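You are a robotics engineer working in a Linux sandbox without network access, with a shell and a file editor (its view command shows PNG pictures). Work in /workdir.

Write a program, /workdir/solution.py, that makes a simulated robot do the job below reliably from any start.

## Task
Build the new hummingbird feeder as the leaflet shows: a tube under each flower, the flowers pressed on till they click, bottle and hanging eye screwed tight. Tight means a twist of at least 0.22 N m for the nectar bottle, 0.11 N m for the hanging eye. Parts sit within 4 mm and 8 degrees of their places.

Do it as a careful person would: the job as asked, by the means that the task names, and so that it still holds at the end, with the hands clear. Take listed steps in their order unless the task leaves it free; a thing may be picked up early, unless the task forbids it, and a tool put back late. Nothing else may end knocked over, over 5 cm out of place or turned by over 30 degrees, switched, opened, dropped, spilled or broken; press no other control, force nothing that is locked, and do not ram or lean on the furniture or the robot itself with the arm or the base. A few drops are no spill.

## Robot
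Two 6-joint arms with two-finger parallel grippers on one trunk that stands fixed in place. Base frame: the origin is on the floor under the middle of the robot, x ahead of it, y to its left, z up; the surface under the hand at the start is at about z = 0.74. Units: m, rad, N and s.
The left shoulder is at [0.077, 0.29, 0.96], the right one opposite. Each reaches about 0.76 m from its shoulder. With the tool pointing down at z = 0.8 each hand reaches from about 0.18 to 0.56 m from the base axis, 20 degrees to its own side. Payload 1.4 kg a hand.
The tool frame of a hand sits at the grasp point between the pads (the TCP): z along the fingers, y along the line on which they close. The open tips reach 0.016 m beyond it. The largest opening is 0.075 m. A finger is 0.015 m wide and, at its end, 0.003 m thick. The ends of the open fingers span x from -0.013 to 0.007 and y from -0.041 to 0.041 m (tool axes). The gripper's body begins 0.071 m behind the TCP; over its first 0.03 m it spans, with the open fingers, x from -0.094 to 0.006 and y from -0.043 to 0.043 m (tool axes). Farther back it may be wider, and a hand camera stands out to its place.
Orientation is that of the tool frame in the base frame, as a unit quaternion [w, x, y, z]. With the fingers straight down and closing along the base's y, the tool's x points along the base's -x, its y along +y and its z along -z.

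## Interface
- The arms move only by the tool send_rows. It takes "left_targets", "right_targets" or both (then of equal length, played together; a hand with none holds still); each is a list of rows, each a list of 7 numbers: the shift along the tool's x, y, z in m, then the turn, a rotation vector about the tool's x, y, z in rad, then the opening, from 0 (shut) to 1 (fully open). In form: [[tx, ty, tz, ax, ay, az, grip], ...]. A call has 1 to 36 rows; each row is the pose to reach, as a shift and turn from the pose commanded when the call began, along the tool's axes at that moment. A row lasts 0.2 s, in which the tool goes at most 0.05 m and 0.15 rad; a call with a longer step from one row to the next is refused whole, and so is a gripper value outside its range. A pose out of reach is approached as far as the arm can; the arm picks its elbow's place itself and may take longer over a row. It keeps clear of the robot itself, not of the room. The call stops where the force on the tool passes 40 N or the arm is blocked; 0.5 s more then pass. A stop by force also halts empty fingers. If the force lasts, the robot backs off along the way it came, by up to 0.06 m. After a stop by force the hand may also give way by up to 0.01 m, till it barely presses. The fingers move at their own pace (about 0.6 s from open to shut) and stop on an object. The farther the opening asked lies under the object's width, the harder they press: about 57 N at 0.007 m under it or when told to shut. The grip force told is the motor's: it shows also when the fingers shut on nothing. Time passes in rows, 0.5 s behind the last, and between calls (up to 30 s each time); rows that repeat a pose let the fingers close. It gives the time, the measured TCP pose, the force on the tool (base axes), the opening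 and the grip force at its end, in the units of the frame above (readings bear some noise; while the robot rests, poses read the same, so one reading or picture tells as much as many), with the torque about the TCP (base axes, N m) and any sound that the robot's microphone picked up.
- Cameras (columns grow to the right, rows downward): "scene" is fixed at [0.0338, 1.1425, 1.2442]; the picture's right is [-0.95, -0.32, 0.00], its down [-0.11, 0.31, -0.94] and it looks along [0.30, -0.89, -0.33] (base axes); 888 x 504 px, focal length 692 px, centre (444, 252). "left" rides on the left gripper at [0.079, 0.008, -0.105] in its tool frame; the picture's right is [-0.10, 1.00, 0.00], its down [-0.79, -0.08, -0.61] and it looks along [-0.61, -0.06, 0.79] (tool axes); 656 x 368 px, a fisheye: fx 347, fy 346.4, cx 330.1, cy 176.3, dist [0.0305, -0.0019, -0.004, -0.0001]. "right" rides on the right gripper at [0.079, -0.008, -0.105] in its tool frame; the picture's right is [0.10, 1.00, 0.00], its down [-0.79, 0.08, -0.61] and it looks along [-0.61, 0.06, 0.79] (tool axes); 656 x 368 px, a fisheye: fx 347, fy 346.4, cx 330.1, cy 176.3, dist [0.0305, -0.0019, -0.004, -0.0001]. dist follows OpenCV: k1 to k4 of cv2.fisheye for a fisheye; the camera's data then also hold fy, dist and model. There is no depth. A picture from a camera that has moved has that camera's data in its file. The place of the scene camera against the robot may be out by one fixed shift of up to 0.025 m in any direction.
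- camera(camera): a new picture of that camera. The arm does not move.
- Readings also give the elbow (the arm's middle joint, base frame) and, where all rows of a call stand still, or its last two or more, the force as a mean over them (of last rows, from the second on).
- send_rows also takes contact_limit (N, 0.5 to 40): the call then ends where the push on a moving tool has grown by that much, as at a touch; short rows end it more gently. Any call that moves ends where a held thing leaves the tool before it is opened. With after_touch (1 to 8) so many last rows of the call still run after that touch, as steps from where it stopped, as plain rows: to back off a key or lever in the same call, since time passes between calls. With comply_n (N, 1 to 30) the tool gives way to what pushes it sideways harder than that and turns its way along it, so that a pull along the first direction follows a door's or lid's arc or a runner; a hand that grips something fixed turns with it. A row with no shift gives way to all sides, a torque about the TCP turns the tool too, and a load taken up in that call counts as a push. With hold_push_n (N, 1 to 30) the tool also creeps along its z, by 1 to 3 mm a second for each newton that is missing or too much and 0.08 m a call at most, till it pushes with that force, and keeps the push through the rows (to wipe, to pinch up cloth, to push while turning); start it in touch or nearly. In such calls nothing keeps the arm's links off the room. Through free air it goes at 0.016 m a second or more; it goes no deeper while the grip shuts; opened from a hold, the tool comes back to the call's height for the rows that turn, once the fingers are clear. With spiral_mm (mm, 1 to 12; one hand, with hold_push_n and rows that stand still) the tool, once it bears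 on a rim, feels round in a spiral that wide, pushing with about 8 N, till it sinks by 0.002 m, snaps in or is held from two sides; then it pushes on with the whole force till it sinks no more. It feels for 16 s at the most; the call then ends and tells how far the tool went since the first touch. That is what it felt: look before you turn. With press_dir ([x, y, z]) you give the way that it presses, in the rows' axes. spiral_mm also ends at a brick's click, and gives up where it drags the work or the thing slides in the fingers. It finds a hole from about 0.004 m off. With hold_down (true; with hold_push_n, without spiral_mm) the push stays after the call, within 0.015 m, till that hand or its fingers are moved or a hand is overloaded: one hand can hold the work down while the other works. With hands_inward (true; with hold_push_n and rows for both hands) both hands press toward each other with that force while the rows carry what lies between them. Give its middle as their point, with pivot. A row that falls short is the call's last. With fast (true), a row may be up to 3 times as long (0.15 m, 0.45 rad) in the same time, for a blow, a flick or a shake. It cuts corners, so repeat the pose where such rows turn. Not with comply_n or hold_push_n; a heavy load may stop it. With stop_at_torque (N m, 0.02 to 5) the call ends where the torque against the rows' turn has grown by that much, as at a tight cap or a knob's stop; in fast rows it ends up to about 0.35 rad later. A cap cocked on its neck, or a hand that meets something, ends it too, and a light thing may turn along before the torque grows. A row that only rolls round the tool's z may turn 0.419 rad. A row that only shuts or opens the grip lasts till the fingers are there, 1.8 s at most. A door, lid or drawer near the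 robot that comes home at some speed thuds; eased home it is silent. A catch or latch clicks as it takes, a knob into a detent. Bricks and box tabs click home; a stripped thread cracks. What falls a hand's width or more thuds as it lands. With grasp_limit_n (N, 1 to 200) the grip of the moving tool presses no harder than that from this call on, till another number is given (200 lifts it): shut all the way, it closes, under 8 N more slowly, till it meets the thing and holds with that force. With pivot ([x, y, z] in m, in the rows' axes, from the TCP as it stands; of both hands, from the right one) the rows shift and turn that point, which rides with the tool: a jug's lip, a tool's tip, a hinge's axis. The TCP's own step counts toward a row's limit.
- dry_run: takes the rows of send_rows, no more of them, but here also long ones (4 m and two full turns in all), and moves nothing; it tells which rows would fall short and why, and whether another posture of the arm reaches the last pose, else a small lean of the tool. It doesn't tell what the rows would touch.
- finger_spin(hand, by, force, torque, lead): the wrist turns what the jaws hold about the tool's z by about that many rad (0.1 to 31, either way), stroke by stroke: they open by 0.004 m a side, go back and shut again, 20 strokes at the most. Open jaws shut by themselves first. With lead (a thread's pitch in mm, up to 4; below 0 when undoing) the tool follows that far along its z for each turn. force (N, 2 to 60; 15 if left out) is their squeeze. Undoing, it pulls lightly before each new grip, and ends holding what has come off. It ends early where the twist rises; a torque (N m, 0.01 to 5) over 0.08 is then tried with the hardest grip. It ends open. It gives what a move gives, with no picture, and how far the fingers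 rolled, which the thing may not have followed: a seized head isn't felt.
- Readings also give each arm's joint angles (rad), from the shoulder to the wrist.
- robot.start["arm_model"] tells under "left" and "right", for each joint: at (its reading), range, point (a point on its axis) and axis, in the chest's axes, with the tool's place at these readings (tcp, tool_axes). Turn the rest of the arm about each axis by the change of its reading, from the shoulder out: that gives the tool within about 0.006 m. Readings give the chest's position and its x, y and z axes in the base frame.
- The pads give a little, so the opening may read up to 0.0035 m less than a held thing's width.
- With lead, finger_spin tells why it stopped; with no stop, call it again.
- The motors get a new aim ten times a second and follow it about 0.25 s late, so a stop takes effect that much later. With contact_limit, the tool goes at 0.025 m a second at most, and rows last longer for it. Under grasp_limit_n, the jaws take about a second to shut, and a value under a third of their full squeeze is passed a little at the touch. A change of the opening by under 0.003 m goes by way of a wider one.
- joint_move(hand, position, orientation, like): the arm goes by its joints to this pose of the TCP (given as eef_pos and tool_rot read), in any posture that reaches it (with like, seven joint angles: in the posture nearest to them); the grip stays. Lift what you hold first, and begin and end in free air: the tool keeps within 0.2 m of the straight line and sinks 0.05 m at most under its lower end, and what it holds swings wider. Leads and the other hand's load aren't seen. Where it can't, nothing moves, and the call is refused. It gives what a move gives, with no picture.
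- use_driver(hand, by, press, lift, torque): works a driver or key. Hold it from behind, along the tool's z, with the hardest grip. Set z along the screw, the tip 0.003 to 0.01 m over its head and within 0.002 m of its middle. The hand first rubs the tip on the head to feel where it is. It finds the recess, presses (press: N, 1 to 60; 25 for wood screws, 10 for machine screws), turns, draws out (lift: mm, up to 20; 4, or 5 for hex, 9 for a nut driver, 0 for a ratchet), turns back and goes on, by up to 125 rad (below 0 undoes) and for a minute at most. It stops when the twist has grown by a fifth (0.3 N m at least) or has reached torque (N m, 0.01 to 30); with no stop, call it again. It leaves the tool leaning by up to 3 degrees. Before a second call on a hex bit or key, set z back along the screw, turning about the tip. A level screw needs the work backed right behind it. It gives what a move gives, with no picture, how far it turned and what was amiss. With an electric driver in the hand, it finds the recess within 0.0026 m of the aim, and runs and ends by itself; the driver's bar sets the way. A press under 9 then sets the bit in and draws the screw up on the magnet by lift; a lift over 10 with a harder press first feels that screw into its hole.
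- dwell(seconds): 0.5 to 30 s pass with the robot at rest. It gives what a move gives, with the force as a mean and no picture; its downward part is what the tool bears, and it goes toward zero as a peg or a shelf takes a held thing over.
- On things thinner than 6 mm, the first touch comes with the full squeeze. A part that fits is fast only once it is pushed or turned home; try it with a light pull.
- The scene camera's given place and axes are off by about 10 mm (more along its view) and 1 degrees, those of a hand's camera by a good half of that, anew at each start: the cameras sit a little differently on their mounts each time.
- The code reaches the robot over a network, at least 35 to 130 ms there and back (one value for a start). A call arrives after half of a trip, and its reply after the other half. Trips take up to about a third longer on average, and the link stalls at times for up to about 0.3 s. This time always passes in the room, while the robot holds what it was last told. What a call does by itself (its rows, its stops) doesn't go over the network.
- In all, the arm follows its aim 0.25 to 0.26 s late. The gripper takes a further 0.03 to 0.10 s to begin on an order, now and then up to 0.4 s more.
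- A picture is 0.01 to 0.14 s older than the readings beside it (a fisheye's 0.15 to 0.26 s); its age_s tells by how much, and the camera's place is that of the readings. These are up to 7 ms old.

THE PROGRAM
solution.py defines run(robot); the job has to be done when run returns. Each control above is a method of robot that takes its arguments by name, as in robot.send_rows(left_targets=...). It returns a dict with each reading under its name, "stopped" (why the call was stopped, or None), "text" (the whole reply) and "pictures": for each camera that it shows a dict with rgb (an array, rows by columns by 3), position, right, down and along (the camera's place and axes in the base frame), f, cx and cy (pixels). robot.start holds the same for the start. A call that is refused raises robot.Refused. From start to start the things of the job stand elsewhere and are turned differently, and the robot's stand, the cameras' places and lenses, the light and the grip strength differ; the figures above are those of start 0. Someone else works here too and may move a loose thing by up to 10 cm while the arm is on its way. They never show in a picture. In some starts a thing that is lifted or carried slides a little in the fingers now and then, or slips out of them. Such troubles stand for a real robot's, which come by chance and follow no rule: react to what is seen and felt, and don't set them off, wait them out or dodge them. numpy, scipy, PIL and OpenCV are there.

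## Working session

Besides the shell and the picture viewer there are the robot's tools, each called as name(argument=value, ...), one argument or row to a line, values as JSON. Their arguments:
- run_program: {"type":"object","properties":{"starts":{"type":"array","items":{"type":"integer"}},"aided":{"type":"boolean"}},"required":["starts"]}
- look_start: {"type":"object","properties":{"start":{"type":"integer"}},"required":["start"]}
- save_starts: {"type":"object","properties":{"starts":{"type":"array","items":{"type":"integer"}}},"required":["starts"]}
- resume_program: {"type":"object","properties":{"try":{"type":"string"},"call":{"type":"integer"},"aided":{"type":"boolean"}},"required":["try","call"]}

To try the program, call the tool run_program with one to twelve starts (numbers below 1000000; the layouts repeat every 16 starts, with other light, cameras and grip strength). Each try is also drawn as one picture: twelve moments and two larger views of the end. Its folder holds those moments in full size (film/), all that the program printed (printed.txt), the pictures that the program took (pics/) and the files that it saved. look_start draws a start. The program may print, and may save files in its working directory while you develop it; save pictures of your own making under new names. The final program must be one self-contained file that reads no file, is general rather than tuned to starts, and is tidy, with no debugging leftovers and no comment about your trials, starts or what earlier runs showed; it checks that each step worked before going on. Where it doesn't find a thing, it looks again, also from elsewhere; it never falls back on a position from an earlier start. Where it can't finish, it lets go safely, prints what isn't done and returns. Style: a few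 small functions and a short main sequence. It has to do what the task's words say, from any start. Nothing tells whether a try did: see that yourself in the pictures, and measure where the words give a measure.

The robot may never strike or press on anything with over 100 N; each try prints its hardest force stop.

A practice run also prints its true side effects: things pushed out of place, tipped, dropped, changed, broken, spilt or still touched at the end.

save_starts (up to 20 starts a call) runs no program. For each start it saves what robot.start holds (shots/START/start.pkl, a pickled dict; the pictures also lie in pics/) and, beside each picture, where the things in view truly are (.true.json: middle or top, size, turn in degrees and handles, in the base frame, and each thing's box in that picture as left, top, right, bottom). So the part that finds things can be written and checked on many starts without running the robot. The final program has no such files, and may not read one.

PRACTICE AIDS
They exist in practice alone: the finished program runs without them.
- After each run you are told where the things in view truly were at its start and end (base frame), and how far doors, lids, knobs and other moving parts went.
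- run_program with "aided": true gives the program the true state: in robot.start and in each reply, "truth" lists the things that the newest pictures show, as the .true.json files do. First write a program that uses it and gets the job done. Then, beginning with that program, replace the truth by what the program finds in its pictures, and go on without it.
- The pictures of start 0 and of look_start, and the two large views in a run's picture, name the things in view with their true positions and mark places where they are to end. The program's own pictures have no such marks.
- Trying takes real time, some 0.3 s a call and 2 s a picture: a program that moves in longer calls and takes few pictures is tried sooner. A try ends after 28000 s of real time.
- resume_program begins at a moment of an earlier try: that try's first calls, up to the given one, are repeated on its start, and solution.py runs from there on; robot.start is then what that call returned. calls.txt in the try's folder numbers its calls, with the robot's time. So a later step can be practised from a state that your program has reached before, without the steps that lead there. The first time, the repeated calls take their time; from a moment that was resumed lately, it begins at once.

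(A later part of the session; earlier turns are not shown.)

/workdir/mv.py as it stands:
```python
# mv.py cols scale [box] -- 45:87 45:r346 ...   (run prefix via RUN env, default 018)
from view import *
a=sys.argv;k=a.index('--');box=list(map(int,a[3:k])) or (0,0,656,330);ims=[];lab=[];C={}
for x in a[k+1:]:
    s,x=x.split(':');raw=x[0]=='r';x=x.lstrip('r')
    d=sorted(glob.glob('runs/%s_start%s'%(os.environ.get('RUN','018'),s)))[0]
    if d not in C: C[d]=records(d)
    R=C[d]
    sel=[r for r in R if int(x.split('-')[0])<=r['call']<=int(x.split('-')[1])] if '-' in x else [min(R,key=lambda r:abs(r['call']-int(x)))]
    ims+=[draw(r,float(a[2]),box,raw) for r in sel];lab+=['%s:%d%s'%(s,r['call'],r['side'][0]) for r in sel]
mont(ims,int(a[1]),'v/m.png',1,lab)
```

```bash
cd /workdir && awk '$1>=170 && $1<=260' runs/038_start104/log.txt | cut -c1-170 | head -90; RUN=038 python mv.py 6 2 250 30 420 200 -- 104:180-225
```

```text
172 t266   aimed [-0.2 -0.5 22.4] 2.5 1.6 q0.75
173 t268   down 14.0 [-0.2 -1.3 12.1]
174 t270   down 0 [-0.2 -1.0 3.7]
178 t274   after [0.2 -0.0 -0.1] 1.2 q0.81 True
178 t274 PICK tube(218 249 756 l0 h0 c2 m91) left tilt -14 w14 o46 cost 0.5 
187 t288   width 12.4
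189 t290   held w 12.4 [-9.7 -0.6 36.2] q0.74
189 t290 FIT [370.0 -9.0] left tilt -15 r438 q3 1.26 q5 -0.2 q6 1.2
194 t301   REFIT tube 748.3 300.4
194 t301 MISHAP the tube has swung in the fingers
196 t307 FIT [369.7 -8.8] left tilt 2 r418 q3 1.30 q5 -0.0 q6 0.1
199 t312   REFIT tube 701.1 946.1
199 t312 MISHAP the tube has swung in the fingers
201 t316 FIT [369.8 -8.7] left tilt -52 r432 q3 1.37 q5 0.9 q6 -1.2
204 t323   nudged tube 451.3 227.2
211 t333   aimed [0.7 0.4 23.6] 0.8 3.5 q0.30
212 t335   down 14.0 [-3.1 1.5 9.7]
213 t337   down 0 [2.7 -0.5 -2.1]
217 t342 MISHAP the tube does not show where it was
227 t364 PICK flower(325 -386 749 l0 h82 c2 m96) right tilt 7 w30 o49 cost 0.0 
239 t384   width 28.4
241 t386   held w 28.4 [0.5 -0.0 23.1] q0.90
241 t386 FIT [312.6 0.1] right tilt 5 r391 q3 1.62 q5 -0.0 q6 0.0
250 t400   aimed [0.9 -0.0 13.4] 2.2 6.1 q0.89
251 t402   down 2.5 [1.7 0.7 8.6]
252 t402   touched [1.0 0.4 8.9] [-1.0 -0.5]
259 t413   aimed [0.7 0.1 11.6] 2.4 4.9 q0.91
260 t415   down 2.5 [-0.0 0.7 1.2]
```

View /workdir/v/m.png

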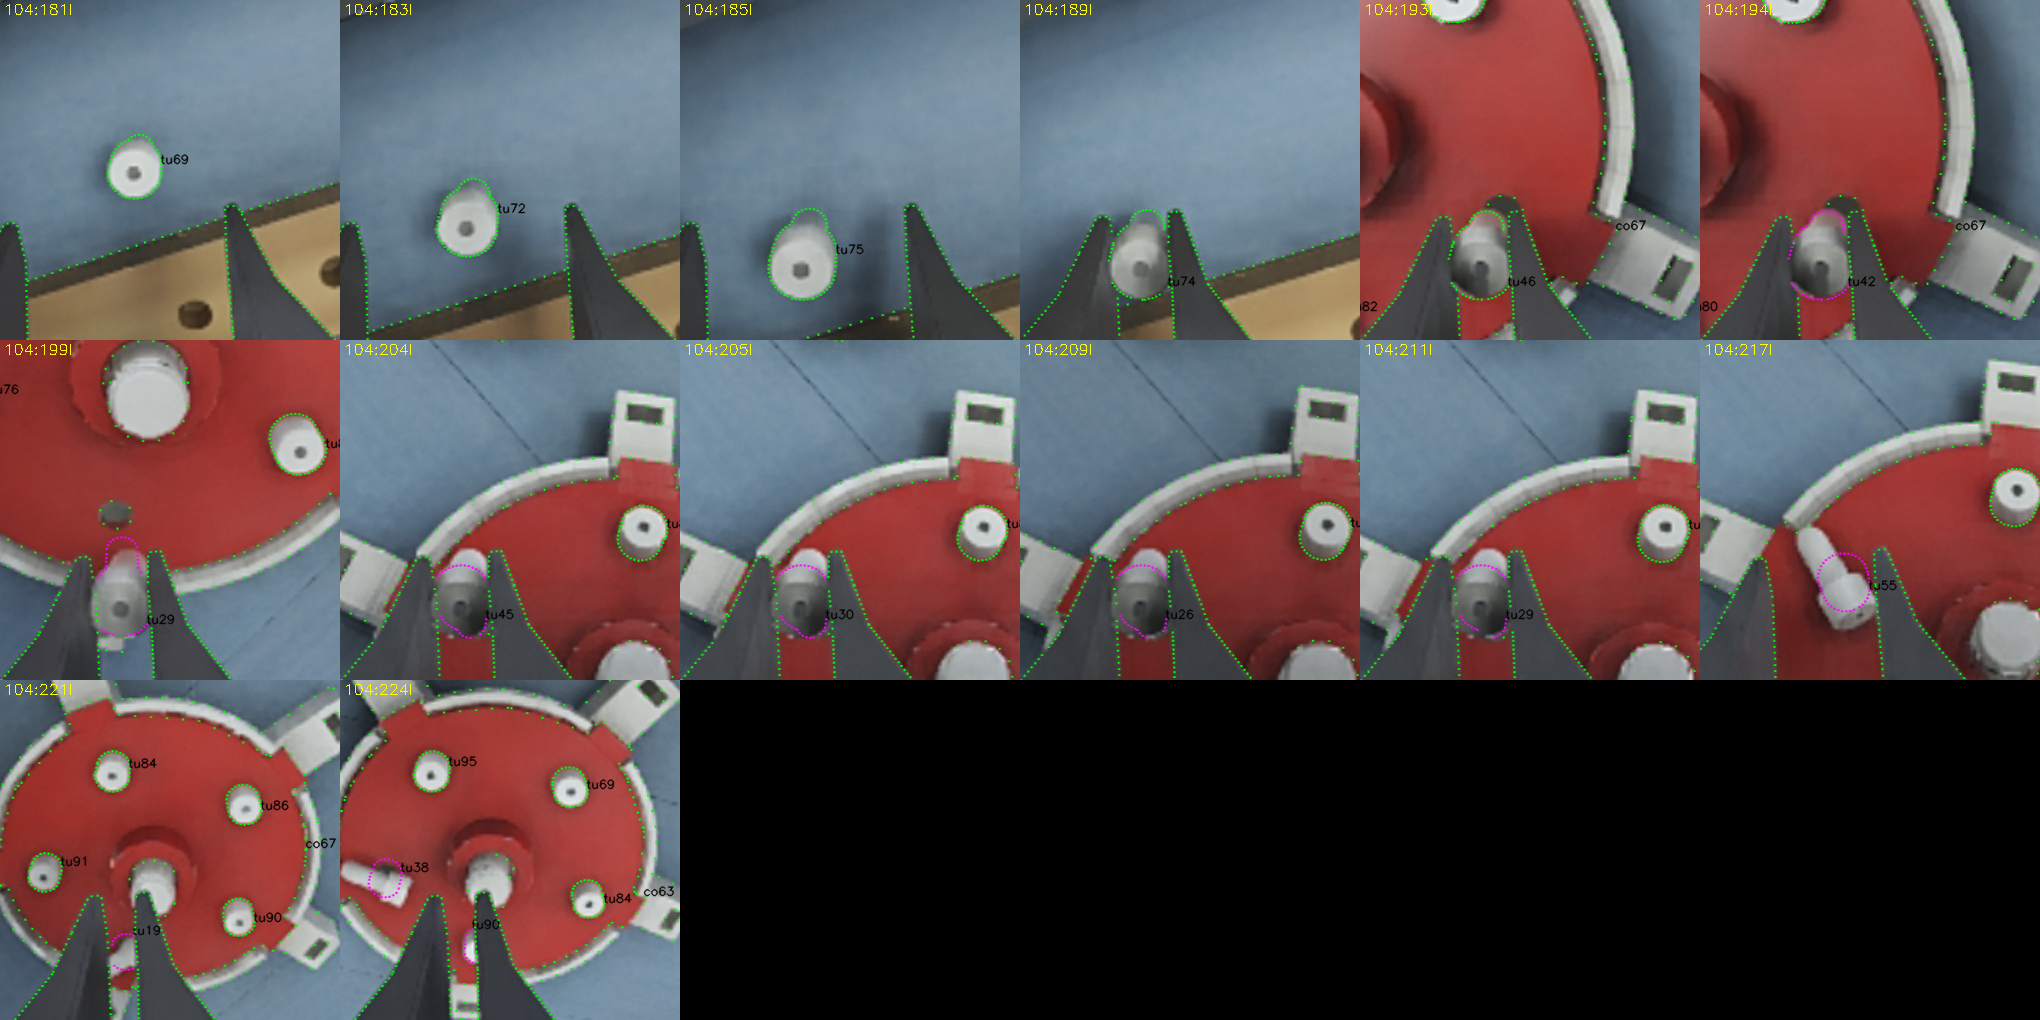

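```bash
cd /workdir && cat lib/p3_camera.py; cat lib/palette.txt | head -50; grep -n "'tube'" lib/p2_shapes.py; RUN=038 python mv.py 2 2 150 0 500 250 -- 104:226-227 104:r227
```

```text
# ---------------------------------------------------------------- pictures

SIZE, CENTRE, FOCAL = np.array([656, 368]), np.array([330.1, 176.3]), np.array([347.0, 346.4])
FISHEYE = np.poly1d([-0.0001, -0.004, -0.0019, 0.0305, 1])
MOUNT = {side: at(0.0795, 0.008 * sign, -0.1055) @ turn(z=0.098 * sign) @ turn(y=-0.6585) @ turn(z=pi / 2)
         for side, sign in (('left', 1), ('right', -1))}

# Colours relative to the table's: mean (redness, blueness, brightness) and the lower triangle of the spread.
PALETTE = [
#PALETTE
]
SHADES_LOW, SHADES_STEP, SHADES = np.array([-2.8, -3.6, -2.2]), np.array([0.1, 0.1, 0.12]), (62, 62, 28)
# By how many pixels a whole outline may show shifted (right, down) or swollen.
EDGE_BIAS = np.array([0.2, 0.2, 0.8])
Contour = namedtuple('Contour', 'points normals inside outside')
Match = namedtuple('Match', 'twist weight pull quality strict_quality')


def project(points):
    r = np.maximum(np.hypot(points[..., 0], points[..., 1]), 1e-9)
    angle = np.minimum(np.arctan2(r, points[..., 2]), 1.6)
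    return points[..., :2] * (angle * FISHEYE(angle ** 2) / r)[..., None] * FOCAL + CENTRE


def pixel_rays(pixels):
    m = (pixels - CENTRE) / FOCAL
    angle = r = norm(m, axis=-1, keepdims=True)
    for _ in range(4):
        angle = r / FISHEYE(angle ** 2)
    return np.concatenate([unit(m) * np.sin(angle), np.cos(angle)], -1)


def sample(image, pixels):
    return cv2.remap(image, pixels.astype('f'), None, cv2.INTER_LINEAR, borderMode=cv2.BORDER_REPLICATE)


def fall(strips):
    """How much each strip's values drop across each of its places but the three at either end."""
    return np.lib.stride_tricks.sliding_window_view(strips, 7, 1) @ [0.25, 0.4, 0.35, 0, -0.35, -0.4, -0.25]


def in_frame(pixels, border=4):
    return ((pixels > border) & (pixels < SIZE - 1 - border)).all(-1)


def colour_densities():
    """How likely each shade is under each colour."""
    shades = np.indices(SHADES).reshape(3, -1).T * SHADES_STEP + SHADES_LOW
    density = np.zeros((HIDDEN + 1, len(shades)), 'f')
    for colour, mean, triangle in PALETTE:
        spread = np.zeros((3, 3))
        spread[np.tril_indices(3)] = triangle
        distance = (((shades - mean) @ inv(spread).T) ** 2).sum(1)
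        density[colour] += (1 + distance / 12) ** -7.5 / spread.diagonal().prod()
    return density


DENSITY = colour_densities()


def relative_shades(light):
    """Redness, blueness and brightness of each pixel against the table around it."""
    small = cv2.resize(light, None, fx=1 / 8, fy=1 / 8, interpolation=cv2.INTER_NEAREST)
    red, green, blue = small.transpose(2, 0, 1)
    table = (blue - red > 0.085) & (blue - red < 0.6) & (blue > green + 0.02) & (green > np.percentile(green, 75) - 0.4)
    weighted = np.dstack([small, np.ones_like(red)]) * (table[..., None] + np.float32(1e-4))
    around = cv2.GaussianBlur(weighted, (0, 0), 8) + 0.3 * weighted.mean((0, 1))
    red, green, blue = cv2.split(light - cv2.resize(around[..., :3] / around[..., 3:], tuple(SIZE)))
    return np.arcsinh((red - green) / 0.15), np.arcsinh((blue - green) / 0.15), np.maximum(np.maximum(red, green), blue)


class Picture:
    """A hand camera's picture, with the means to find outlines of known colours in it."""

    def __init__(self, rgb):
        self.rgb = np.asarray(rgb, 'f')
        self.light = np.log(cv2.GaussianBlur(self.rgb, (0, 0), 0.6) + 8)
        cells = [((plane - low) / step + 0.5).astype(int)
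                 for plane, low, step in zip(relative_shades(self.light), SHADES_LOW, SHADES_STEP)]
        self.shade = np.ravel_multi_index(cells, SHADES, mode='clip')

    def belief(self, pixels, colour, rival):
        """How surely the pixels have the colour rather than the rival's or the table's."""
        x, y = np.moveaxis(np.clip(pixels + 0.5, 0, SIZE - 1).astype(int), -1, 0)
        shade = self.shade[y, x]
        own = DENSITY[colour, shade]
        return own / (own + DENSITY[rival, shade] + 0.3 * DENSITY[TABLE, shade] + 0.03)

    def mask(self, colours, odds):
        """Where one of the colours is that many times as likely as any other."""
        own, other = DENSITY[list(colours)].max(0), np.delete(DENSITY, colours, 0).max(0)
        return ((own > odds * other) & (own > DENSITY[TABLE] * (TABLE not in colours) + 0.03))[self.shade].astype(np.uint8)

    def likeness(self, mesh, T):
        """How well the colours agree where each of the poses T would show the mesh."""
        dots, quads = apply(T, mesh.dots[:200]), mesh.dot_quads[:200]
        front = (mesh.normals[quads] @ T[:, :3, :3].transpose(0, 2, 1) * dots).sum(2) < 0
        colours = mesh.colours[quads]
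        weight = front / np.sqrt(np.bincount(colours)[colours])
        return (self.belief(project(dots), colours, WHITE * (colours != WHITE)) * weight).sum(1) / weight.sum(1)

    def edge_offsets(self, pixels, contour, reach):
        """How far along its normal the true edge lies from each pixel, how sharp it is, and whether its colours are right."""
        normals, steps = contour.normals[:, None], np.arange(-reach - 3, reach + 4)
        where = pixels[:, None] + normals * steps[:, None]
        drop = fall(self.belief(where, contour.inside[:, None], contour.outside[:, None]))
        best = (drop + 0.4 * np.tanh(4 * norm(fall(sample(self.light, where)), axis=2)) - 0.03 * abs(steps[3:-3])).argmax(1)
        offsets, fine = steps[3 + best].astype(float), np.arange(-2.5, 2.6, 0.5)
        for _ in range(2):
            strip = sample(self.rgb, pixels[:, None] + normals * (offsets[:, None] + fine)[..., None])
            change = strip[:, -3:].mean(1) - strip[:, :3].mean(1)
            slope = np.maximum((np.diff(strip, axis=1) * change[:, None]).sum(2), 0) ** 2 + 1e-9
            offsets += slope @ (fine[1:] - 0.25) / slope.sum(1)
        contrast = (norm(change, axis=1) + 1.5 * change.std(1)) / norm(strip.mean(1), axis=1)
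        return offsets, np.clip(contrast * 10 - 0.6, 0, 1), drop.max(1) > 0.35

    def seek(self, pixels, flow, contour, root):
        """The twist, among many drawn from the expected spread, that lays the contour best on its colours."""
        some = slice(None, None, len(pixels) // 60 + 1)
        pixels, flow, (_, normals, inside, outside) = pixels[some], flow[some] @ root, (a[some] for a in contour)
        spread = np.sqrt((flow ** 2).sum((1, 2)).mean())
        draws = np.random.default_rng(0).normal(size=(int(np.clip(8 * spread ** 2, 60, 900)), 6))
        best, draws[0] = np.zeros(6), 0
        for tries in (draws * 1.3, draws[:150] * 0.4, draws[:100] * 0.15):
            tries = tries + best
            moved = pixels + (flow @ tries.T).transpose(2, 0, 1)
            within, beyond = moved - 2 * normals, moved + 2 * normals
            score = self.belief(within, inside, outside) - self.belief(beyond, inside, outside)
            score += 0.4 * np.tanh(4 * norm(sample(self.light, within) - sample(self.light, beyond), axis=2))
            best = tries[(score.mean(1) - 0.004 * (tries ** 2).sum(1)).argmax()]
        return root @ best

    def match(self, contour, T, camera, covariance):
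        """Fit the contour of a body at pose T to the picture; twists are about the base's origin."""
        points, view = apply(T, contour.points), inv(camera)
        pixels = project(apply(view, points))
        flow = np.stack([project(apply(view, points + d)) - pixels for d in np.eye(3) * 1e-6], -1) / 1e-6
        flow = np.concatenate([flow, -flow @ skew(points)], -1)
        J = np.c_[(flow * contour.normals[..., None]).sum(1), contour.normals, np.ones(len(points))]
        values, vectors = np.linalg.eigh(covariance)
        twist = self.seek(pixels, flow, contour, vectors * np.sqrt(np.maximum(values, 0)))
        for reach, sigma in ((5, 2.0), (3, 1.0), (2, 0.6)):
            offsets, sharp, coloured = self.edge_offsets(pixels + flow @ twist, contour, reach)
            weights = sharp * (0.3 + 0.7 * coloured) / (sigma ** 2 + offsets ** 2) / (1.5 + len(points) / 100)
            H, g = J.T @ (J * weights[:, None]), J.T @ (weights * (offsets + J[:, :6] @ twist))
            common = H[:6, 6:] @ inv(H[6:, 6:] + np.diag(EDGE_BIAS ** -2))
            weight, pull = H[:6, :6] - common @ H[6:, :6], g[:6] - common @ g[6:]
            twist = covariance @ np.linalg.solve(np.eye(6) + weight @ covariance, pull)
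        hits = sharp * np.exp(-(offsets / 1.5) ** 2)
        return Match(twist, weight, pull, np.mean(hits * (1 + coloured) / 2), np.mean(hits * coloured))


def cast(scene, pixels):
    """Index of the nearest (mesh, pose) under each pixel, its depth and its colour."""
    rays = pixel_rays(pixels)
    hits = np.array([mesh.cast(T, rays) for mesh, T in scene])
    nearest = hits[:, 0].argmin(0)
    depth, colour = hits[nearest, :, np.arange(len(rays))].T
    return np.where(depth < 9, nearest, -1), depth, np.where(depth < 9, colour, TABLE).astype(int)


def telling(contour):
    """Whether enough of an outline shows, from enough sides, to tell what the thing is."""
    return len(contour.points) >= 16 and norm(contour.normals.mean(0)) < 0.5


def contours(wanted, others=()):
    """The visible contour of each wanted (mesh, pose in the camera), in the mesh's frame."""
    samples = []
    for k, (mesh, T) in enumerate(wanted):
        points, along = mesh.contour(T)
        keep = in_frame(project(apply(T, points)))
        samples.append((np.full(keep.sum(), k), points[keep], apply(T, points[keep]), along[keep] @ T[:3, :3].T))
    owner, points, seen, along = map(np.concatenate, zip(*samples))
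    pixels, distance = project(seen), norm(seen, axis=1)
    normals = unit(project(seen + along * 1e-5) - pixels)[:, ::-1] * [1, -1]
    probes = np.vstack([pixels + normals * step for step in (-2, -0.3, 0.3, 2)])
    body, depth, colour = (a.reshape(4, -1) for a in cast([*wanted, *others], probes))
    own = (body[1:3] == owner) & (abs(depth[1:3] - distance) < 0.008) & (colour[1:3] < SHADE)
    flip = own[1] & ~own[0]
    normals[flip], colour[:, flip] = -normals[flip], colour[::-1, flip]
    good = (own.any(0) & (colour[0] == colour[1]) & (colour[2] == colour[3]) & (colour[1] != colour[2])
            & (colour[2] != HIDDEN) & (depth[1:3].min(0) > distance - 0.008))
    return [Contour(*(a[good & (owner == k)] for a in (points, normals, colour[0], colour[3])))
            for k in range(len(wanted))]
    (TABLE, (0.08, -0.06, -0.14), (0.18, -0.11, 0.15, -0.01, -0.01, 0.17)),
    (WHITE, (0.7, -0.64, -0.04), (0.15, -0.12, 0.14, 0.04, 0.01, 0.19)),
    (WHITE, (0.8, -0.72, 0.42), (0.11, -0.06, 0.11, 0.04, -0.01, 0.15)),
    (RED, (2.59, -0.94, 0.32), (0.14, -0.11, 0.15, 0.03, -0.03, 0.1)),
    (YELLOW, (1.36, -2.6, 0.38), (0.17, -0.04, 0.22, -0.08, -0.09, 0.19)),
    (GREEN, (-1.13, -2.0, -0.15), (0.29, 0.05, 0.17, -0.08, 0.05, 0.17)),
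    (BLACK, (0.71, -0.5, -0.74), (0.16, -0.12, 0.15, 0.07, -0.03, 0.2)),
    (BLUE, (-1.0, 1.1, -0.05), (0.35, -0.2, 0.16, 0.0, 0.0, 0.15)),
    (NAVY, (-1.22, 1.31, -0.6), (0.35, -0.2, 0.16, 0.0, 0.0, 0.25)),
    (BRASS, (1.39, -2.18, 0.0), (0.16, -0.13, 0.18, 0.05, -0.06, 0.25)),
    (WOOD, (1.4, -1.66, 0.17), (0.16, -0.07, 0.18, 0.0, -0.06, 0.22)),
    (GREY, (0.79, -0.44, -0.49), (0.22, -0.16, 0.18, 0.08, -0.01, 0.2)),
    (GLASS, (0.66, -0.53, 0.39), (0.26, -0.07, 0.14, 0.03, -0.05, 0.11)),
    (STEEL, (0.95, -0.74, 0.23), (0.25, -0.04, 0.15, -0.07, -0.05, 0.26)),
    (SHADE, (2.29, -0.5, -0.38), (0.46, -0.23, 0.2, 0.05, 0.04, 0.21)),
    (RED, (2.5, -0.8, 0.0), (0.25, -0.15, 0.2, 0.0, 0.0, 0.2)),
    (SHADE, (0.6, -0.6, -0.6), (0.35, -0.2, 0.25, 0.0, 0.0, 0.25)),
71:    'tube': [lathe(WHITE, [(0, 0), (2.8, 0), (4.45, 1.8), (4.45, 20), (7.15, 20.5), (7.15, 31.5), (0, 31.7)], n=20)],
```

View /workdir/v/m.png

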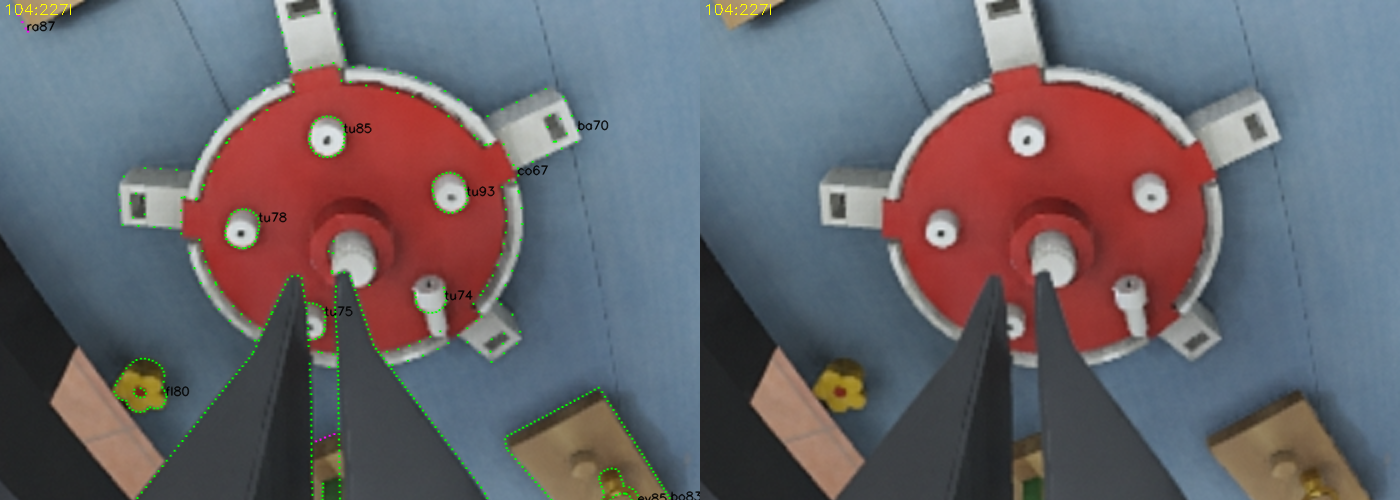

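```bash
cd /workdir && grep -H REFIT runs/0[23]*/log.txt | sed 's/runs.//;s/.log.txt//' | cut -c1-90; cat > af.py <<'E'
import glob,re,collections,numpy as np
Q=collections.defaultdict(list)
for f in sorted(glob.glob('runs/03[5-8]*/log.txt')+glob.glob('runs/02[45]*/log.txt')):
    kind=None
    for l in open(f):
        m=re.search(r'PICK (\w+)',l)
        if m: kind=m.group(1)
        m=re.search(r'after .* q([\d.]+) (\w+)',l)
        if m: Q[kind].append((float(m.group(1)),f[5:-8],l.split()[0]))
for k,v in Q.items(): print(k,len(v),np.percentile([x[0] for x in v],[0,1,5,25,50]).round(2),[x[1:] for x in sorted(v)[:3]])
E
python af.py; grep -H "does not show" runs/03[5-8]*/log.txt runs/02[45]*/log.txt| sed 's/runs.//;s/.log.txt//;s/MISHAP the//;s/does not show where it was//' | awk '{print $1,$3}' | tr '\n' ';'
```

```text
038_start104:194 t301   REFIT tube 748.3 300.4
038_start104:199 t312   REFIT tube 701.1 946.1
038_start105:134 t197   REFIT tube 776.7 185.4
038_start105:271 t419   REFIT tube 796.5 256.2
038_start123:95 t160   REFIT tube 922.8 83.4
cover 66 [0.71 0.72 0.73 0.79 0.82] [('038_start123', '59'), ('037_start99', '67'), ('037_start98', '69')]
tube 325 [0.59 0.64 0.71 0.76 0.8 ] [('035_start84', '421'), ('038_start106', '216'), ('025_start75', '212')]
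flower 312 [0.63 0.72 0.82 0.87 0.89] [('024_start51', '744'), ('035_start83', '431'), ('036_start29', '1382')]
perch 290 [0.71 0.73 0.75 0.81 0.86] [('025_start74', '562'), ('025_start71', '516'), ('025_start74', '497')]
ring 55 [0.68 0.68 0.71 0.8  0.85] [('036_start1', '1085'), ('038_start105', '861'), ('037_start94', '666')]
bottle 380 [0.6  0.62 0.74 0.79 0.82] [('037_start99', '928'), ('037_start99', '898'), ('037_start99', '956')]
moat 53 [0.56 0.57 0.57 0.6  0.69] [('038_start96', '919'), ('024_start59', '939'), ('025_start71', '789')]
eye 634 [0.49 0.54 0.61 0.69 0.74] [('038_start103', '797'), ('025_start74', '981'), ('024_start48', '916')]
035_start82:396 flower;035_start82:762 moat;035_start83:310 basin;035_start83:325 basin;035_start83:560 perch;035_start84:277 basin;035_start84:298 tube;035_start89:289 flower;036_start1:665 perch;036_start1:987 perch;036_start1:995 perch;036_start1:1004 perch;036_start18:404 flower;036_start18:593 perch;036_start18:787 bottle;036_start21:447 flower;036_start21:454 flower;036_start21:461 flower;036_start21:485 flower;036_start21:501 flower;036_start21:516 flower;036_start21:525 flower;036_start21:569 flower;036_start21:585 flower;036_start21:596 flower;036_start21:610 flower;036_start21:621 flower;036_start21:634 flower;036_start21:649 flower;036_start21:666 flower;036_start21:683 flower;036_start21:691 flower;036_start21:705 flower;036_start21:721 flower;036_start21:729 flower;036_start25:735 perch;036_start25:785 perch;036_start25:796 perch;036_start25:826 perch;036_start29:232 tube;036_start29:273 tube;036_start29:317 tube;036_start29:361 tube;036_start29:405 tube;036_start29:449 tube;036_start29:493 tube;036_start29:537 tube;036_start29:581 tube;036_start29:628 tube;036_start29:672 tube;036_start29:716 tube;036_start29:761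 tube;036_start29:802 tube;036_start29:844 tube;036_start29:888 tube;036_start29:936 tube;036_start29:973 tube;036_start29:1017 tube;036_start29:1061 tube;036_start29:1105 tube;036_start29:1149 tube;036_start29:1194 tube;036_start29:1234 tube;036_start29:1481 perch;036_start29:1503 perch;036_start29:1858 eye;036_start29:1864 eye;036_start6:455 perch;037_start116:279 tube;037_start85:687 moat;037_start99:308 basin;037_start99:827 ring;038_start102:36 cover;038_start104:217 tube;038_start105:490 flower;038_start131:190 tube;038_start132:250 tube;038_start132:420 flower;038_start96:300 flower;038_start96:613 perch;038_start96:639 perch;024_start51:293 basin;024_start51:308 basin;024_start51:323 basin;024_start51:484 basin;024_start51:533 basin;024_start51:555 basin;024_start51:577 basin;024_start51:618 basin;024_start51:640 basin;024_start51:686 basin;024_start52:291 tube;024_start55:560 basin;024_start55:587 basin;024_start55:603 basin;024_start55:625 basin;024_start55:671 basin;024_start55:694 basin;024_start55:717 basin;024_start55:765 basin;024_start55:788 basin;024_start55:810 basin;024_start55:837 perch;024_start55:854 perch;024_start55:889 perch;024_start55:902 perch;024_start55:917 perch;024_start55:930 perch;024_start55:945 perch;024_start55:960 perch;024_start57:319 flower;024_start62:749 perch;024_start63:571 basin;024_start63:593 basin;024_start63:616 basin;025_start66:388 flower;025_start66:731 bottle;025_start66:907 moat;025_start68:425 tube;025_start69:240 flower;025_start74:641 ring;025_start78:36 basin;
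```

```bash
cd /workdir && for s in 105 106; do grep -v "down\|touched" runs/038_start$s/log.txt | awk '$1>=115 && $1<=480' | grep -v aimed | cut -c1-130; done; RUN=038 python mv.py 8 2 270 80 400 200 -- 105:128-146 105:268-273 106:258-275
```

```text
116 t170   after [0.4 0.5 0.0] 0.6 q0.80 True
116 t170 PICK tube(258 460 756 l0 h0 c2 m89) left tilt 7 w14 o46 cost -0.0 
125 t184   width 12.7
127 t186   held w 12.7 [1.5 0.1 36.6] q0.78
127 t186 FIT [397.6 -11.1] left tilt 5 r458 q3 1.14 q5 0.0 q6 0.9
134 t197   REFIT tube 776.7 185.4
255 t385 MISHAP the tube did not go in
268 t412 FIT [397.8 -11.3] left tilt -5 r459 q3 1.39 q5 -0.1 q6 1.6
271 t419   REFIT tube 796.5 256.2
271 t419 MISHAP the tube has swung in the fingers
273 t424 FIT [397.5 -11.4] left tilt 10 r453 q3 1.28 q5 -0.0 q6 -0.1
366 t552 MISHAP the tube did not go in
380 t580 SET [290.0 460.0] lean 0 left tilt 10 r269 q3 2.29 q5 0.0 q6 0.0
389 t592   lies tube(287 458 756 l0 h30 c2 m96)
389 t592 PICK tube(472 333 756 l0 h0 c2 m95) left tilt 7 w14 o46 cost 0.0 
398 t604   width 12.5
400 t606   held w 12.5 [2.7 0.0 36.2] q0.87
400 t606 FIT [399.2 -10.0] left tilt 6 r459 q3 1.21 q5 -0.1 q6 -1.1
412 t622   after [-0.1 -0.6 -0.4] 0.8 q0.83 True
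412 t622 PICK tube(287 458 756 l0 h30 c2 m96) left tilt 21 w14 o46 cost 0.3 
421 t636   width 12.8
423 t638   held w 12.8 [9.5 -0.2 35.7] q0.79
423 t638 FIT [488.3 23.8] left tilt 21 r506 q3 1.23 q5 -0.1 q6 -0.1
442 t666   after [-0.3 0.3 -1.0] 0.2 q0.76 True
442 t666 PICK tube(259 255 756 l0 h-1 c2 m92) right tilt 28 w14 o46 cost 0.5 
456 t690   width 12.5
458 t692   held w 12.5 [14.3 0.2 32.8] q0.88
458 t692 FIT [456.9 -25.3] right tilt 30 r480 q3 1.55 q5 -0.4 q6 -0.7
463 t700   nudged tube 560.5 722.9
464 t700   nudged tube 537.4 711.5
116 t180   after [-0.3 -0.0 -0.4] 1.7 q0.74 True
116 t180 PICK tube(435 -1 756 l0 h-0 c2 m87) right tilt 7 w14 o46 cost -0.1 
126 t193   width 12.9
128 t195   held w 12.9 [2.0 -0.1 35.3] q0.63
128 t195 FIT [490.1 -198.1] right tilt 7 r440 q3 1.32 q5 -0.0 q6 -0.1
147 t224   after [-0.2 -0.2 -0.4] 1.1 q0.74 True
147 t224 PICK tube(450 146 756 l0 h-1 c2 m93) right tilt 35 w14 o46 cost 0.5 
157 t237   width 13.0
159 t239   held w 13.0 [16.0 -0.1 29.4] q0.65
159 t239 FIT [434.1 -177.9] right tilt 36 r389 q3 2.25 q5 -0.2 q6 -0.3
178 t269   after [0.1 -0.3 -0.1] 1.5 q0.72 True
178 t269 PICK tube(639 280 756 l0 h2 c2 m89) left tilt 35 w14 o46 cost 0.7 
190 t288   width 12.7
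192 t290   held w 12.7 [15.5 -0.6 31.3] q0.56
192 t290 FIT [491.9 -102.0] left tilt 35 r585 q3 1.08 q5 0.2 q6 0.4
216 t325   after [0.2 0.3 -1.0] 1.1 q0.60 True
216 t325 PICK tube(655 -123 756 l0 h3 c2 m91) right tilt 42 w14 o46 cost 2.4 
229 t356   width 12.6
231 t358   held w 12.6 [21.8 0.2 29.4] q0.58
231 t358 FIT [524.4 -150.2] right tilt 43 r485 q3 1.75 q5 -0.6 q6 -0.7
351 t569 MISHAP the tube did not go in
364 t595 FIT [526.0 -149.0] right tilt 48 r489 q3 1.31 q5 -0.8 q6 -1.4
457 t730 MISHAP the tube did not go in
470 t757 FIT [525.0 -149.0] right tilt 48 r488 q3 1.35 q5 -0.8 q6 -1.4
```

View /workdir/v/m.png

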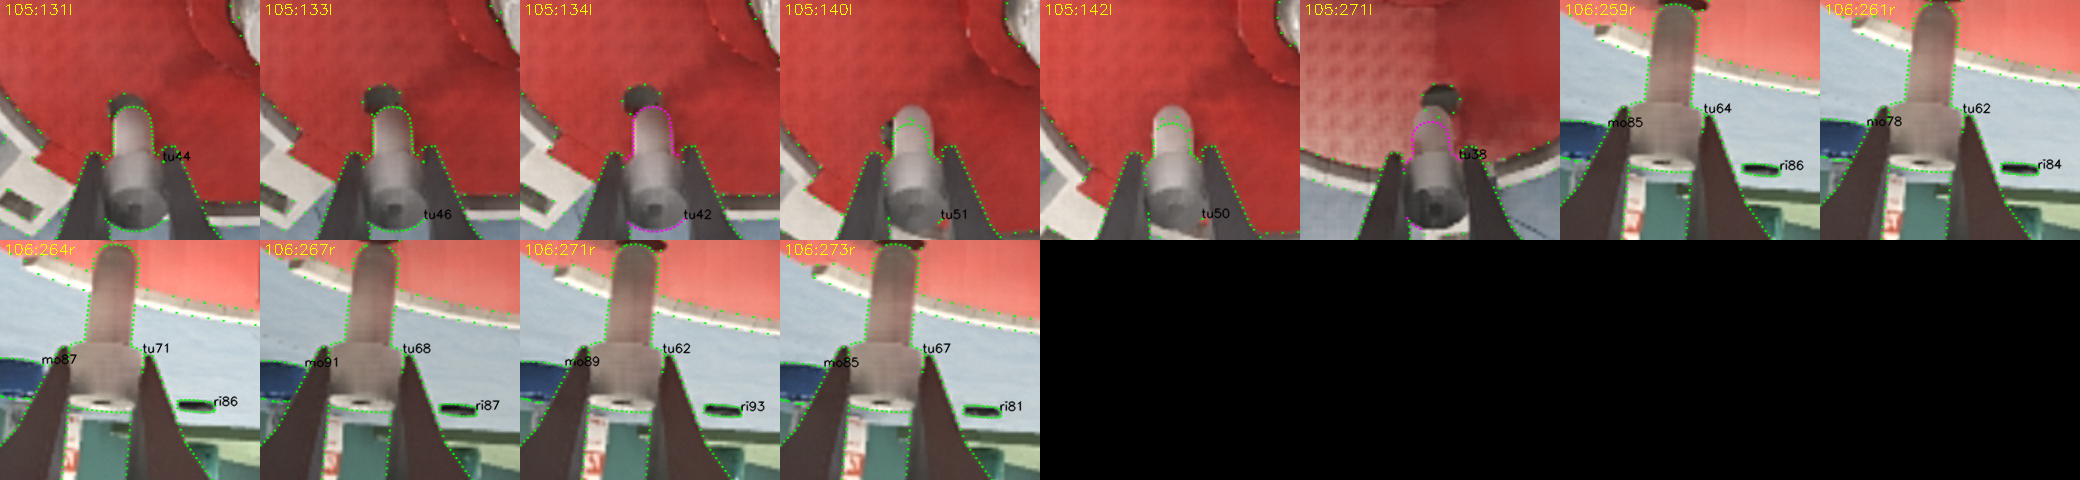

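```bash
cd /workdir && cat view.py; cat lib/dbg.py; cat jump.py
```

```text
# view.py run cols scale [x0 y0 x1 y1] -- calls   (a-b ranges allowed; prefix r = raw)
from load import *
load(globals(),4);exec(open('lib/dbg.py').read())
def records(d):
    f=open(d+'/rec.pkl','rb');R=[]
    while 1:
        try: R.append(pickle.load(f))
        except Exception: break
    P=[p for p in sorted(glob.glob(d+'/pics/*.png'),key=lambda p:int(os.path.basename(p).split('_')[0])) if '/000_' not in p and 'scene' not in p]
    for r,p in zip(R,P[len(P)-len(R):] if not glob.glob(d+"/pics/000_*") else P): r['file']=p
    return R
def draw(r,sc,box,raw=False):
    im=cv2.resize(cv2.imread(r['file']),None,fx=sc,fy=sc,interpolation=cv2.INTER_CUBIC);S=[(MESH[k],inv(r['cam'])@T) for k,T,_,_ in r['B']]
    for b,q,(m,T),c in zip(r["B"],r["Q"],S,contours(S,[(MESH["plate"],inv(r["cam"]))])) if not raw else ():
        uv=project(apply(T,c.points))
        for u in uv: cv2.circle(im,tuple((((u+.5)*sc-.5)*4).round().astype(int)),2,(0,255,0) if b[2] else (255,0,255),-1,cv2.LINE_AA,2)
        if len(uv) and b[0] in KINDS: cv2.putText(im,b[0][:2]+'%d'%(q*100),tuple((uv[uv[:,0].argmax()]*sc).astype(int)),0,0.4,(0,0,0),1,cv2.LINE_AA)
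    x0,y0,x1,y1=(int(v*sc) for v in box);return im[y0:y1,x0:x1]
if __name__=='__main__':
    a=sys.argv;k=a.index('--');d=sorted(glob.glob(f'runs/{a[1]}*'))[0];R=records(d);box=list(map(int,a[4:k])) or (0,0,656,330);ims=[];lab=[]
    for x in a[k+1:]:
        raw=x[0]=='r';x=x.lstrip('r')
        sel=[r for r in R if int(x.split('-')[0])<=r['call']<=int(x.split('-')[1])] if '-' in x else [min(R,key=lambda r:abs(r['call']-int(x)))]
        ims+=[draw(r,float(a[3]),box,raw) for r in sel];lab+=['%d%s'%(r['call'],r['side'][0]) for r in sel]
    mont(ims,int(a[2]),'v/m.png',1,lab)
def overlay(world,hand,rgb,sc=1.5):
    im=cv2.resize(np.asarray(rgb,np.uint8)[:,:,::-1],None,fx=sc,fy=sc,interpolation=cv2.INTER_CUBIC)
    B=world.in_view(hand);S=world.scene(hand,B)
    for b,(m,T),c in zip(B,S,contours(S)):
        uv=project(apply(T,c.points))
        for u in uv: cv2.circle(im,tuple((((u+.5)*sc-.5)*4).round().astype(int)),3,(0,255,0) if b.seen else (255,0,255),-1,cv2.LINE_AA,2)
        if len(uv) and b.kind in KINDS: cv2.putText(im,b.kind[:2]+'%d'%(getattr(b,'q',0)*100),tuple((uv.max(0)*sc).astype(int)),0,0.4,(0,0,0),1,cv2.LINE_AA)
    return im
_follow=World.follow
def follow(self,picture,hand,body,contour):
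    m=_follow(self,picture,hand,body,contour);body.q=m.quality;return m
World.follow=follow
def describe(b):
    T=b.pose();return '%s(%.0f %.0f %.0f l%.0f h%.0f c%d m%.0f)'%(b.kind,*b.middle()*1000,np.degrees(lean(T)),np.degrees(heading(T)),b.credit,b.merit*100)
class G: cap=2000;t=0;calls=0;log=None;n=0;rec=None;world=None;last=None
def fmt(a):
    if isinstance(a,(float,np.floating)): return '%.1f'%(a*1000)
    if isinstance(a,np.ndarray): return '['+' '.join('%.1f'%(x*1000) for x in a.ravel())+']'
    return str(a)
def note(*a):
    if G.log is None: G.log=open('log.txt','w')
    print('%d t%.0f'%(G.calls,G.t),*map(fmt,a),file=G.log,flush=True)
class Spy:
    def __init__(s,robot): s.r=robot;s.start=robot.start;s.Refused=robot.Refused;s.known=set(robot.start)|{'stopped','text','pictures','truth'}
    def __getattr__(s,name):
        def call(**k):
            if G.calls>G.cap: raise RuntimeError('call cap')
            G.calls+=1;o=getattr(s.r,name)(**k);G.t=o.get('t',G.t)
            if 't' in o: G.last=o
            if 'truth' in o: G.truth=o['truth']
            x={a:b for a,b in o.items() if a not in s.known and 'mean' not in a and 'allow' not in a and a not in ('taken','stops so far') and 'stopped' not in a}
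            if x or o.get('stopped'): note('  reply',name,(o.get('stopped') or '')[:90],str(x)[:200])
            return o
        return call
if 'Builder' in globals():
    _look=Arm.look
    def look(self,*a,**k):
        rgb=_look(self,*a,**k);h=self.hand
        if G.rec is None: G.rec=open('rec.pkl','wb')
        pickle.dump(dict(call=G.calls,side=self.side,q=h.q,err=h.error.copy(),hand=h.T,w=h.width,cam=h.camera.pose(),truth=getattr(G,'truth',None),B=[(b.kind,b.pose(),b.seen,id(b)) for b in self.world.in_view(h)],Q=[getattr(b,'q',0) for b in self.world.in_view(h)]),G.rec);G.rec.flush()
        return rgb
    Arm.look=look
    _send=Arm.send
    def send(self,*a,**k):
        o=_send(self,*a,**k);s=self.side
        with open('moves.pkl','ab') as f: pickle.dump((G.calls,s,self.command,self.hand.q,np.r_[o[s+'_wrist_force'],o[s+'_ft_torque']],self.sag.copy(),sys._getframe(1).f_code.co_name,np.array(a[0])),f)
        return o
    Arm.send=send
    _pick=Builder.pick
    def pick(self,plan):
        body=plan.body;note('PICK',describe(body),plan.side,'tilt %.0f w%.0f o%.0f cost %.1f'%(np.degrees(plan.grasp.tilt),plan.grasp.width*1000,plan.opening*1000,plan.cost),'' if plan.goals.depth else 'TO TABLE')
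        _pick(self,plan);arm=self.busy
        note('  held w',arm.hand.width,body.T[:3,3],'q%.2f'%body.quality)
    Builder.pick=pick
    def posture(h,T):
        q=h.joints_for(T);return '%s tilt %.0f r%.0f q3 %.2f q5 %.1f q6 %.1f'%(h.side,np.degrees(np.arctan2(-T[2,0],-T[2,2])),1000*norm((T[:3,3]-SHOULDER[h.side])[:2]),q[2],q[4],q[5])
    _fit=Builder.fit
    def fit(self,arm,seat): note('FIT',seat_pose(seat)[:2,3],posture(arm.hand,seat_pose(seat)@inv(arm.load.T)));_fit(self,arm,seat)
    Builder.fit=fit
    _sd=Builder.set_down
    def set_down(self,arm,T): b=arm.load;note('SET',T[:2,3],'lean %.0f'%np.degrees(lean(T)),posture(arm.hand,T@inv(b.T)));_sd(self,arm,T);note('  lies',describe(b))
    Builder.set_down=set_down
def checkpoint(b,kind):
    if kind=='survey': note('SURVEY',{k:len(b.world.things(k)) for k in KINDS if b.world.lacks(k)},*[describe(x) for x in b.world.things() if x.merit<.75 or lean(x.pose())>.2 or x.kind=='basin'])
    save(b,kind)
def build(b,kinds):
    b.basin.fast=True
    for kind in kinds:
        try: b.complete(kind);b.secure_flowers()
        except Hopeless as e:
            note('HOPELESS',kind,e);b.stand_clear()
    b.stand_clear();note('END missing',{k:int(b.missing(k)) for k in PLACES if b.missing(k)})
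def guarded(f):
    def run(robot):
        try: f(Spy(robot))
        except Exception:
            import traceback;note('CRASH',traceback.format_exc())
        note('cpu %.0f'%time.process_time())
    return run
def save(b,name):
    r=b.robot
    for o in (b,*b.arms.values()): o.robot=None
    import types;m=sys.modules.setdefault('dev',types.ModuleType('dev'))
    for c in (Builder,Arm,World,Hand,Body,Mesh,Plan,Grasp,Goals): c.__module__='dev';setattr(m,c.__name__,c)
    M={x:x.mesh for x in b.world.members if isinstance(x,Body)}
    for x in M: x.mesh=None
    pickle.dump(b,open(f'state_{G.calls:04d}_{name}.pkl','wb'))
    for x in M: x.mesh=M[x]
    for o in (b,*b.arms.values()): o.robot=r
def restore(f,robot=None):
    import types;m=sys.modules.setdefault('dev',types.ModuleType('dev'))
    for c in (Builder,Arm,World,Hand,Body,Mesh,Plan,Grasp,Goals): setattr(m,c.__name__,c)
    f=sorted(glob.glob('/workdir/runs/'+f))[-1];b=pickle.load(open(f,'rb'));G.calls=int(os.path.basename(f)[6:10])
    for x in b.world.members:
        if isinstance(x,Body): x.mesh=MESH.get(x.kind);x.missed=False
        else: x.setbacks=getattr(x,'setbacks',[])
    b.world.vanished=getattr(b.world,'vanished',[])
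    for x in b.world.members+b.world.vanished: x.merit=getattr(x,'merit',.9)
    if not hasattr(b,'busy'):
        b.busy,b.plan,b.deliveries=b.arms['right'],None,0
        for a in b.arms.values(): a.sag=SAG.copy()
    for o in (b,*b.arms.values()): o.robot=robot;o.last_place=getattr(o,'last_place',WORKPLACE)
    if 'earlier_clicks' not in vars(b):
        b.earlier_clicks=b.arms['left'].clicks=0;b.arms['right'].clicks=len(b.fitted('flower'))
    return b
from view import *
import re
load(globals())
np.set_printoptions(precision=1,suppress=True,linewidth=150)
for d in sorted(glob.glob('runs/'+sys.argv[1])):
    R=records(d);L=open(d+'/log.txt').read().splitlines();spans=[];cur=None
    for l in L:
        if not l[:1].isdigit(): continue
        c=int(l.split()[0])
        if 'PICK' in l: kind=re.search(r'PICK (\w+)',l).group(1);cur=None
        if 'held w' in l: cur=c
        if cur and re.search('after|lies|MISHAP|stroke',l): spans.append((cur,c-1,kind));cur=None
    for a,b,kind in spans:
        last=None
        for r in R:
            if a<=r['call']<=b:
                t=[(norm(apply(T,[MESH[k].middle])[0]-r['hand'][:3,3]),T,q) for (k,T,s,i),q in zip(r['B'],r['Q']) if k==kind]
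                if not t: continue
                t=min(t,key=lambda x:x[0]);T=inv(r['hand'])@t[1]
                if last is not None and norm((T-last[0])[:3,3])>.0015: print(d[5:],r['call'],kind,(T-last[0])[:3,3]*1000,'turn %.1f'%np.degrees(lean(inv(T)@last[0])),'q %.2f -> %.2f'%(last[1],t[2]))
                last=T,t[2]
```

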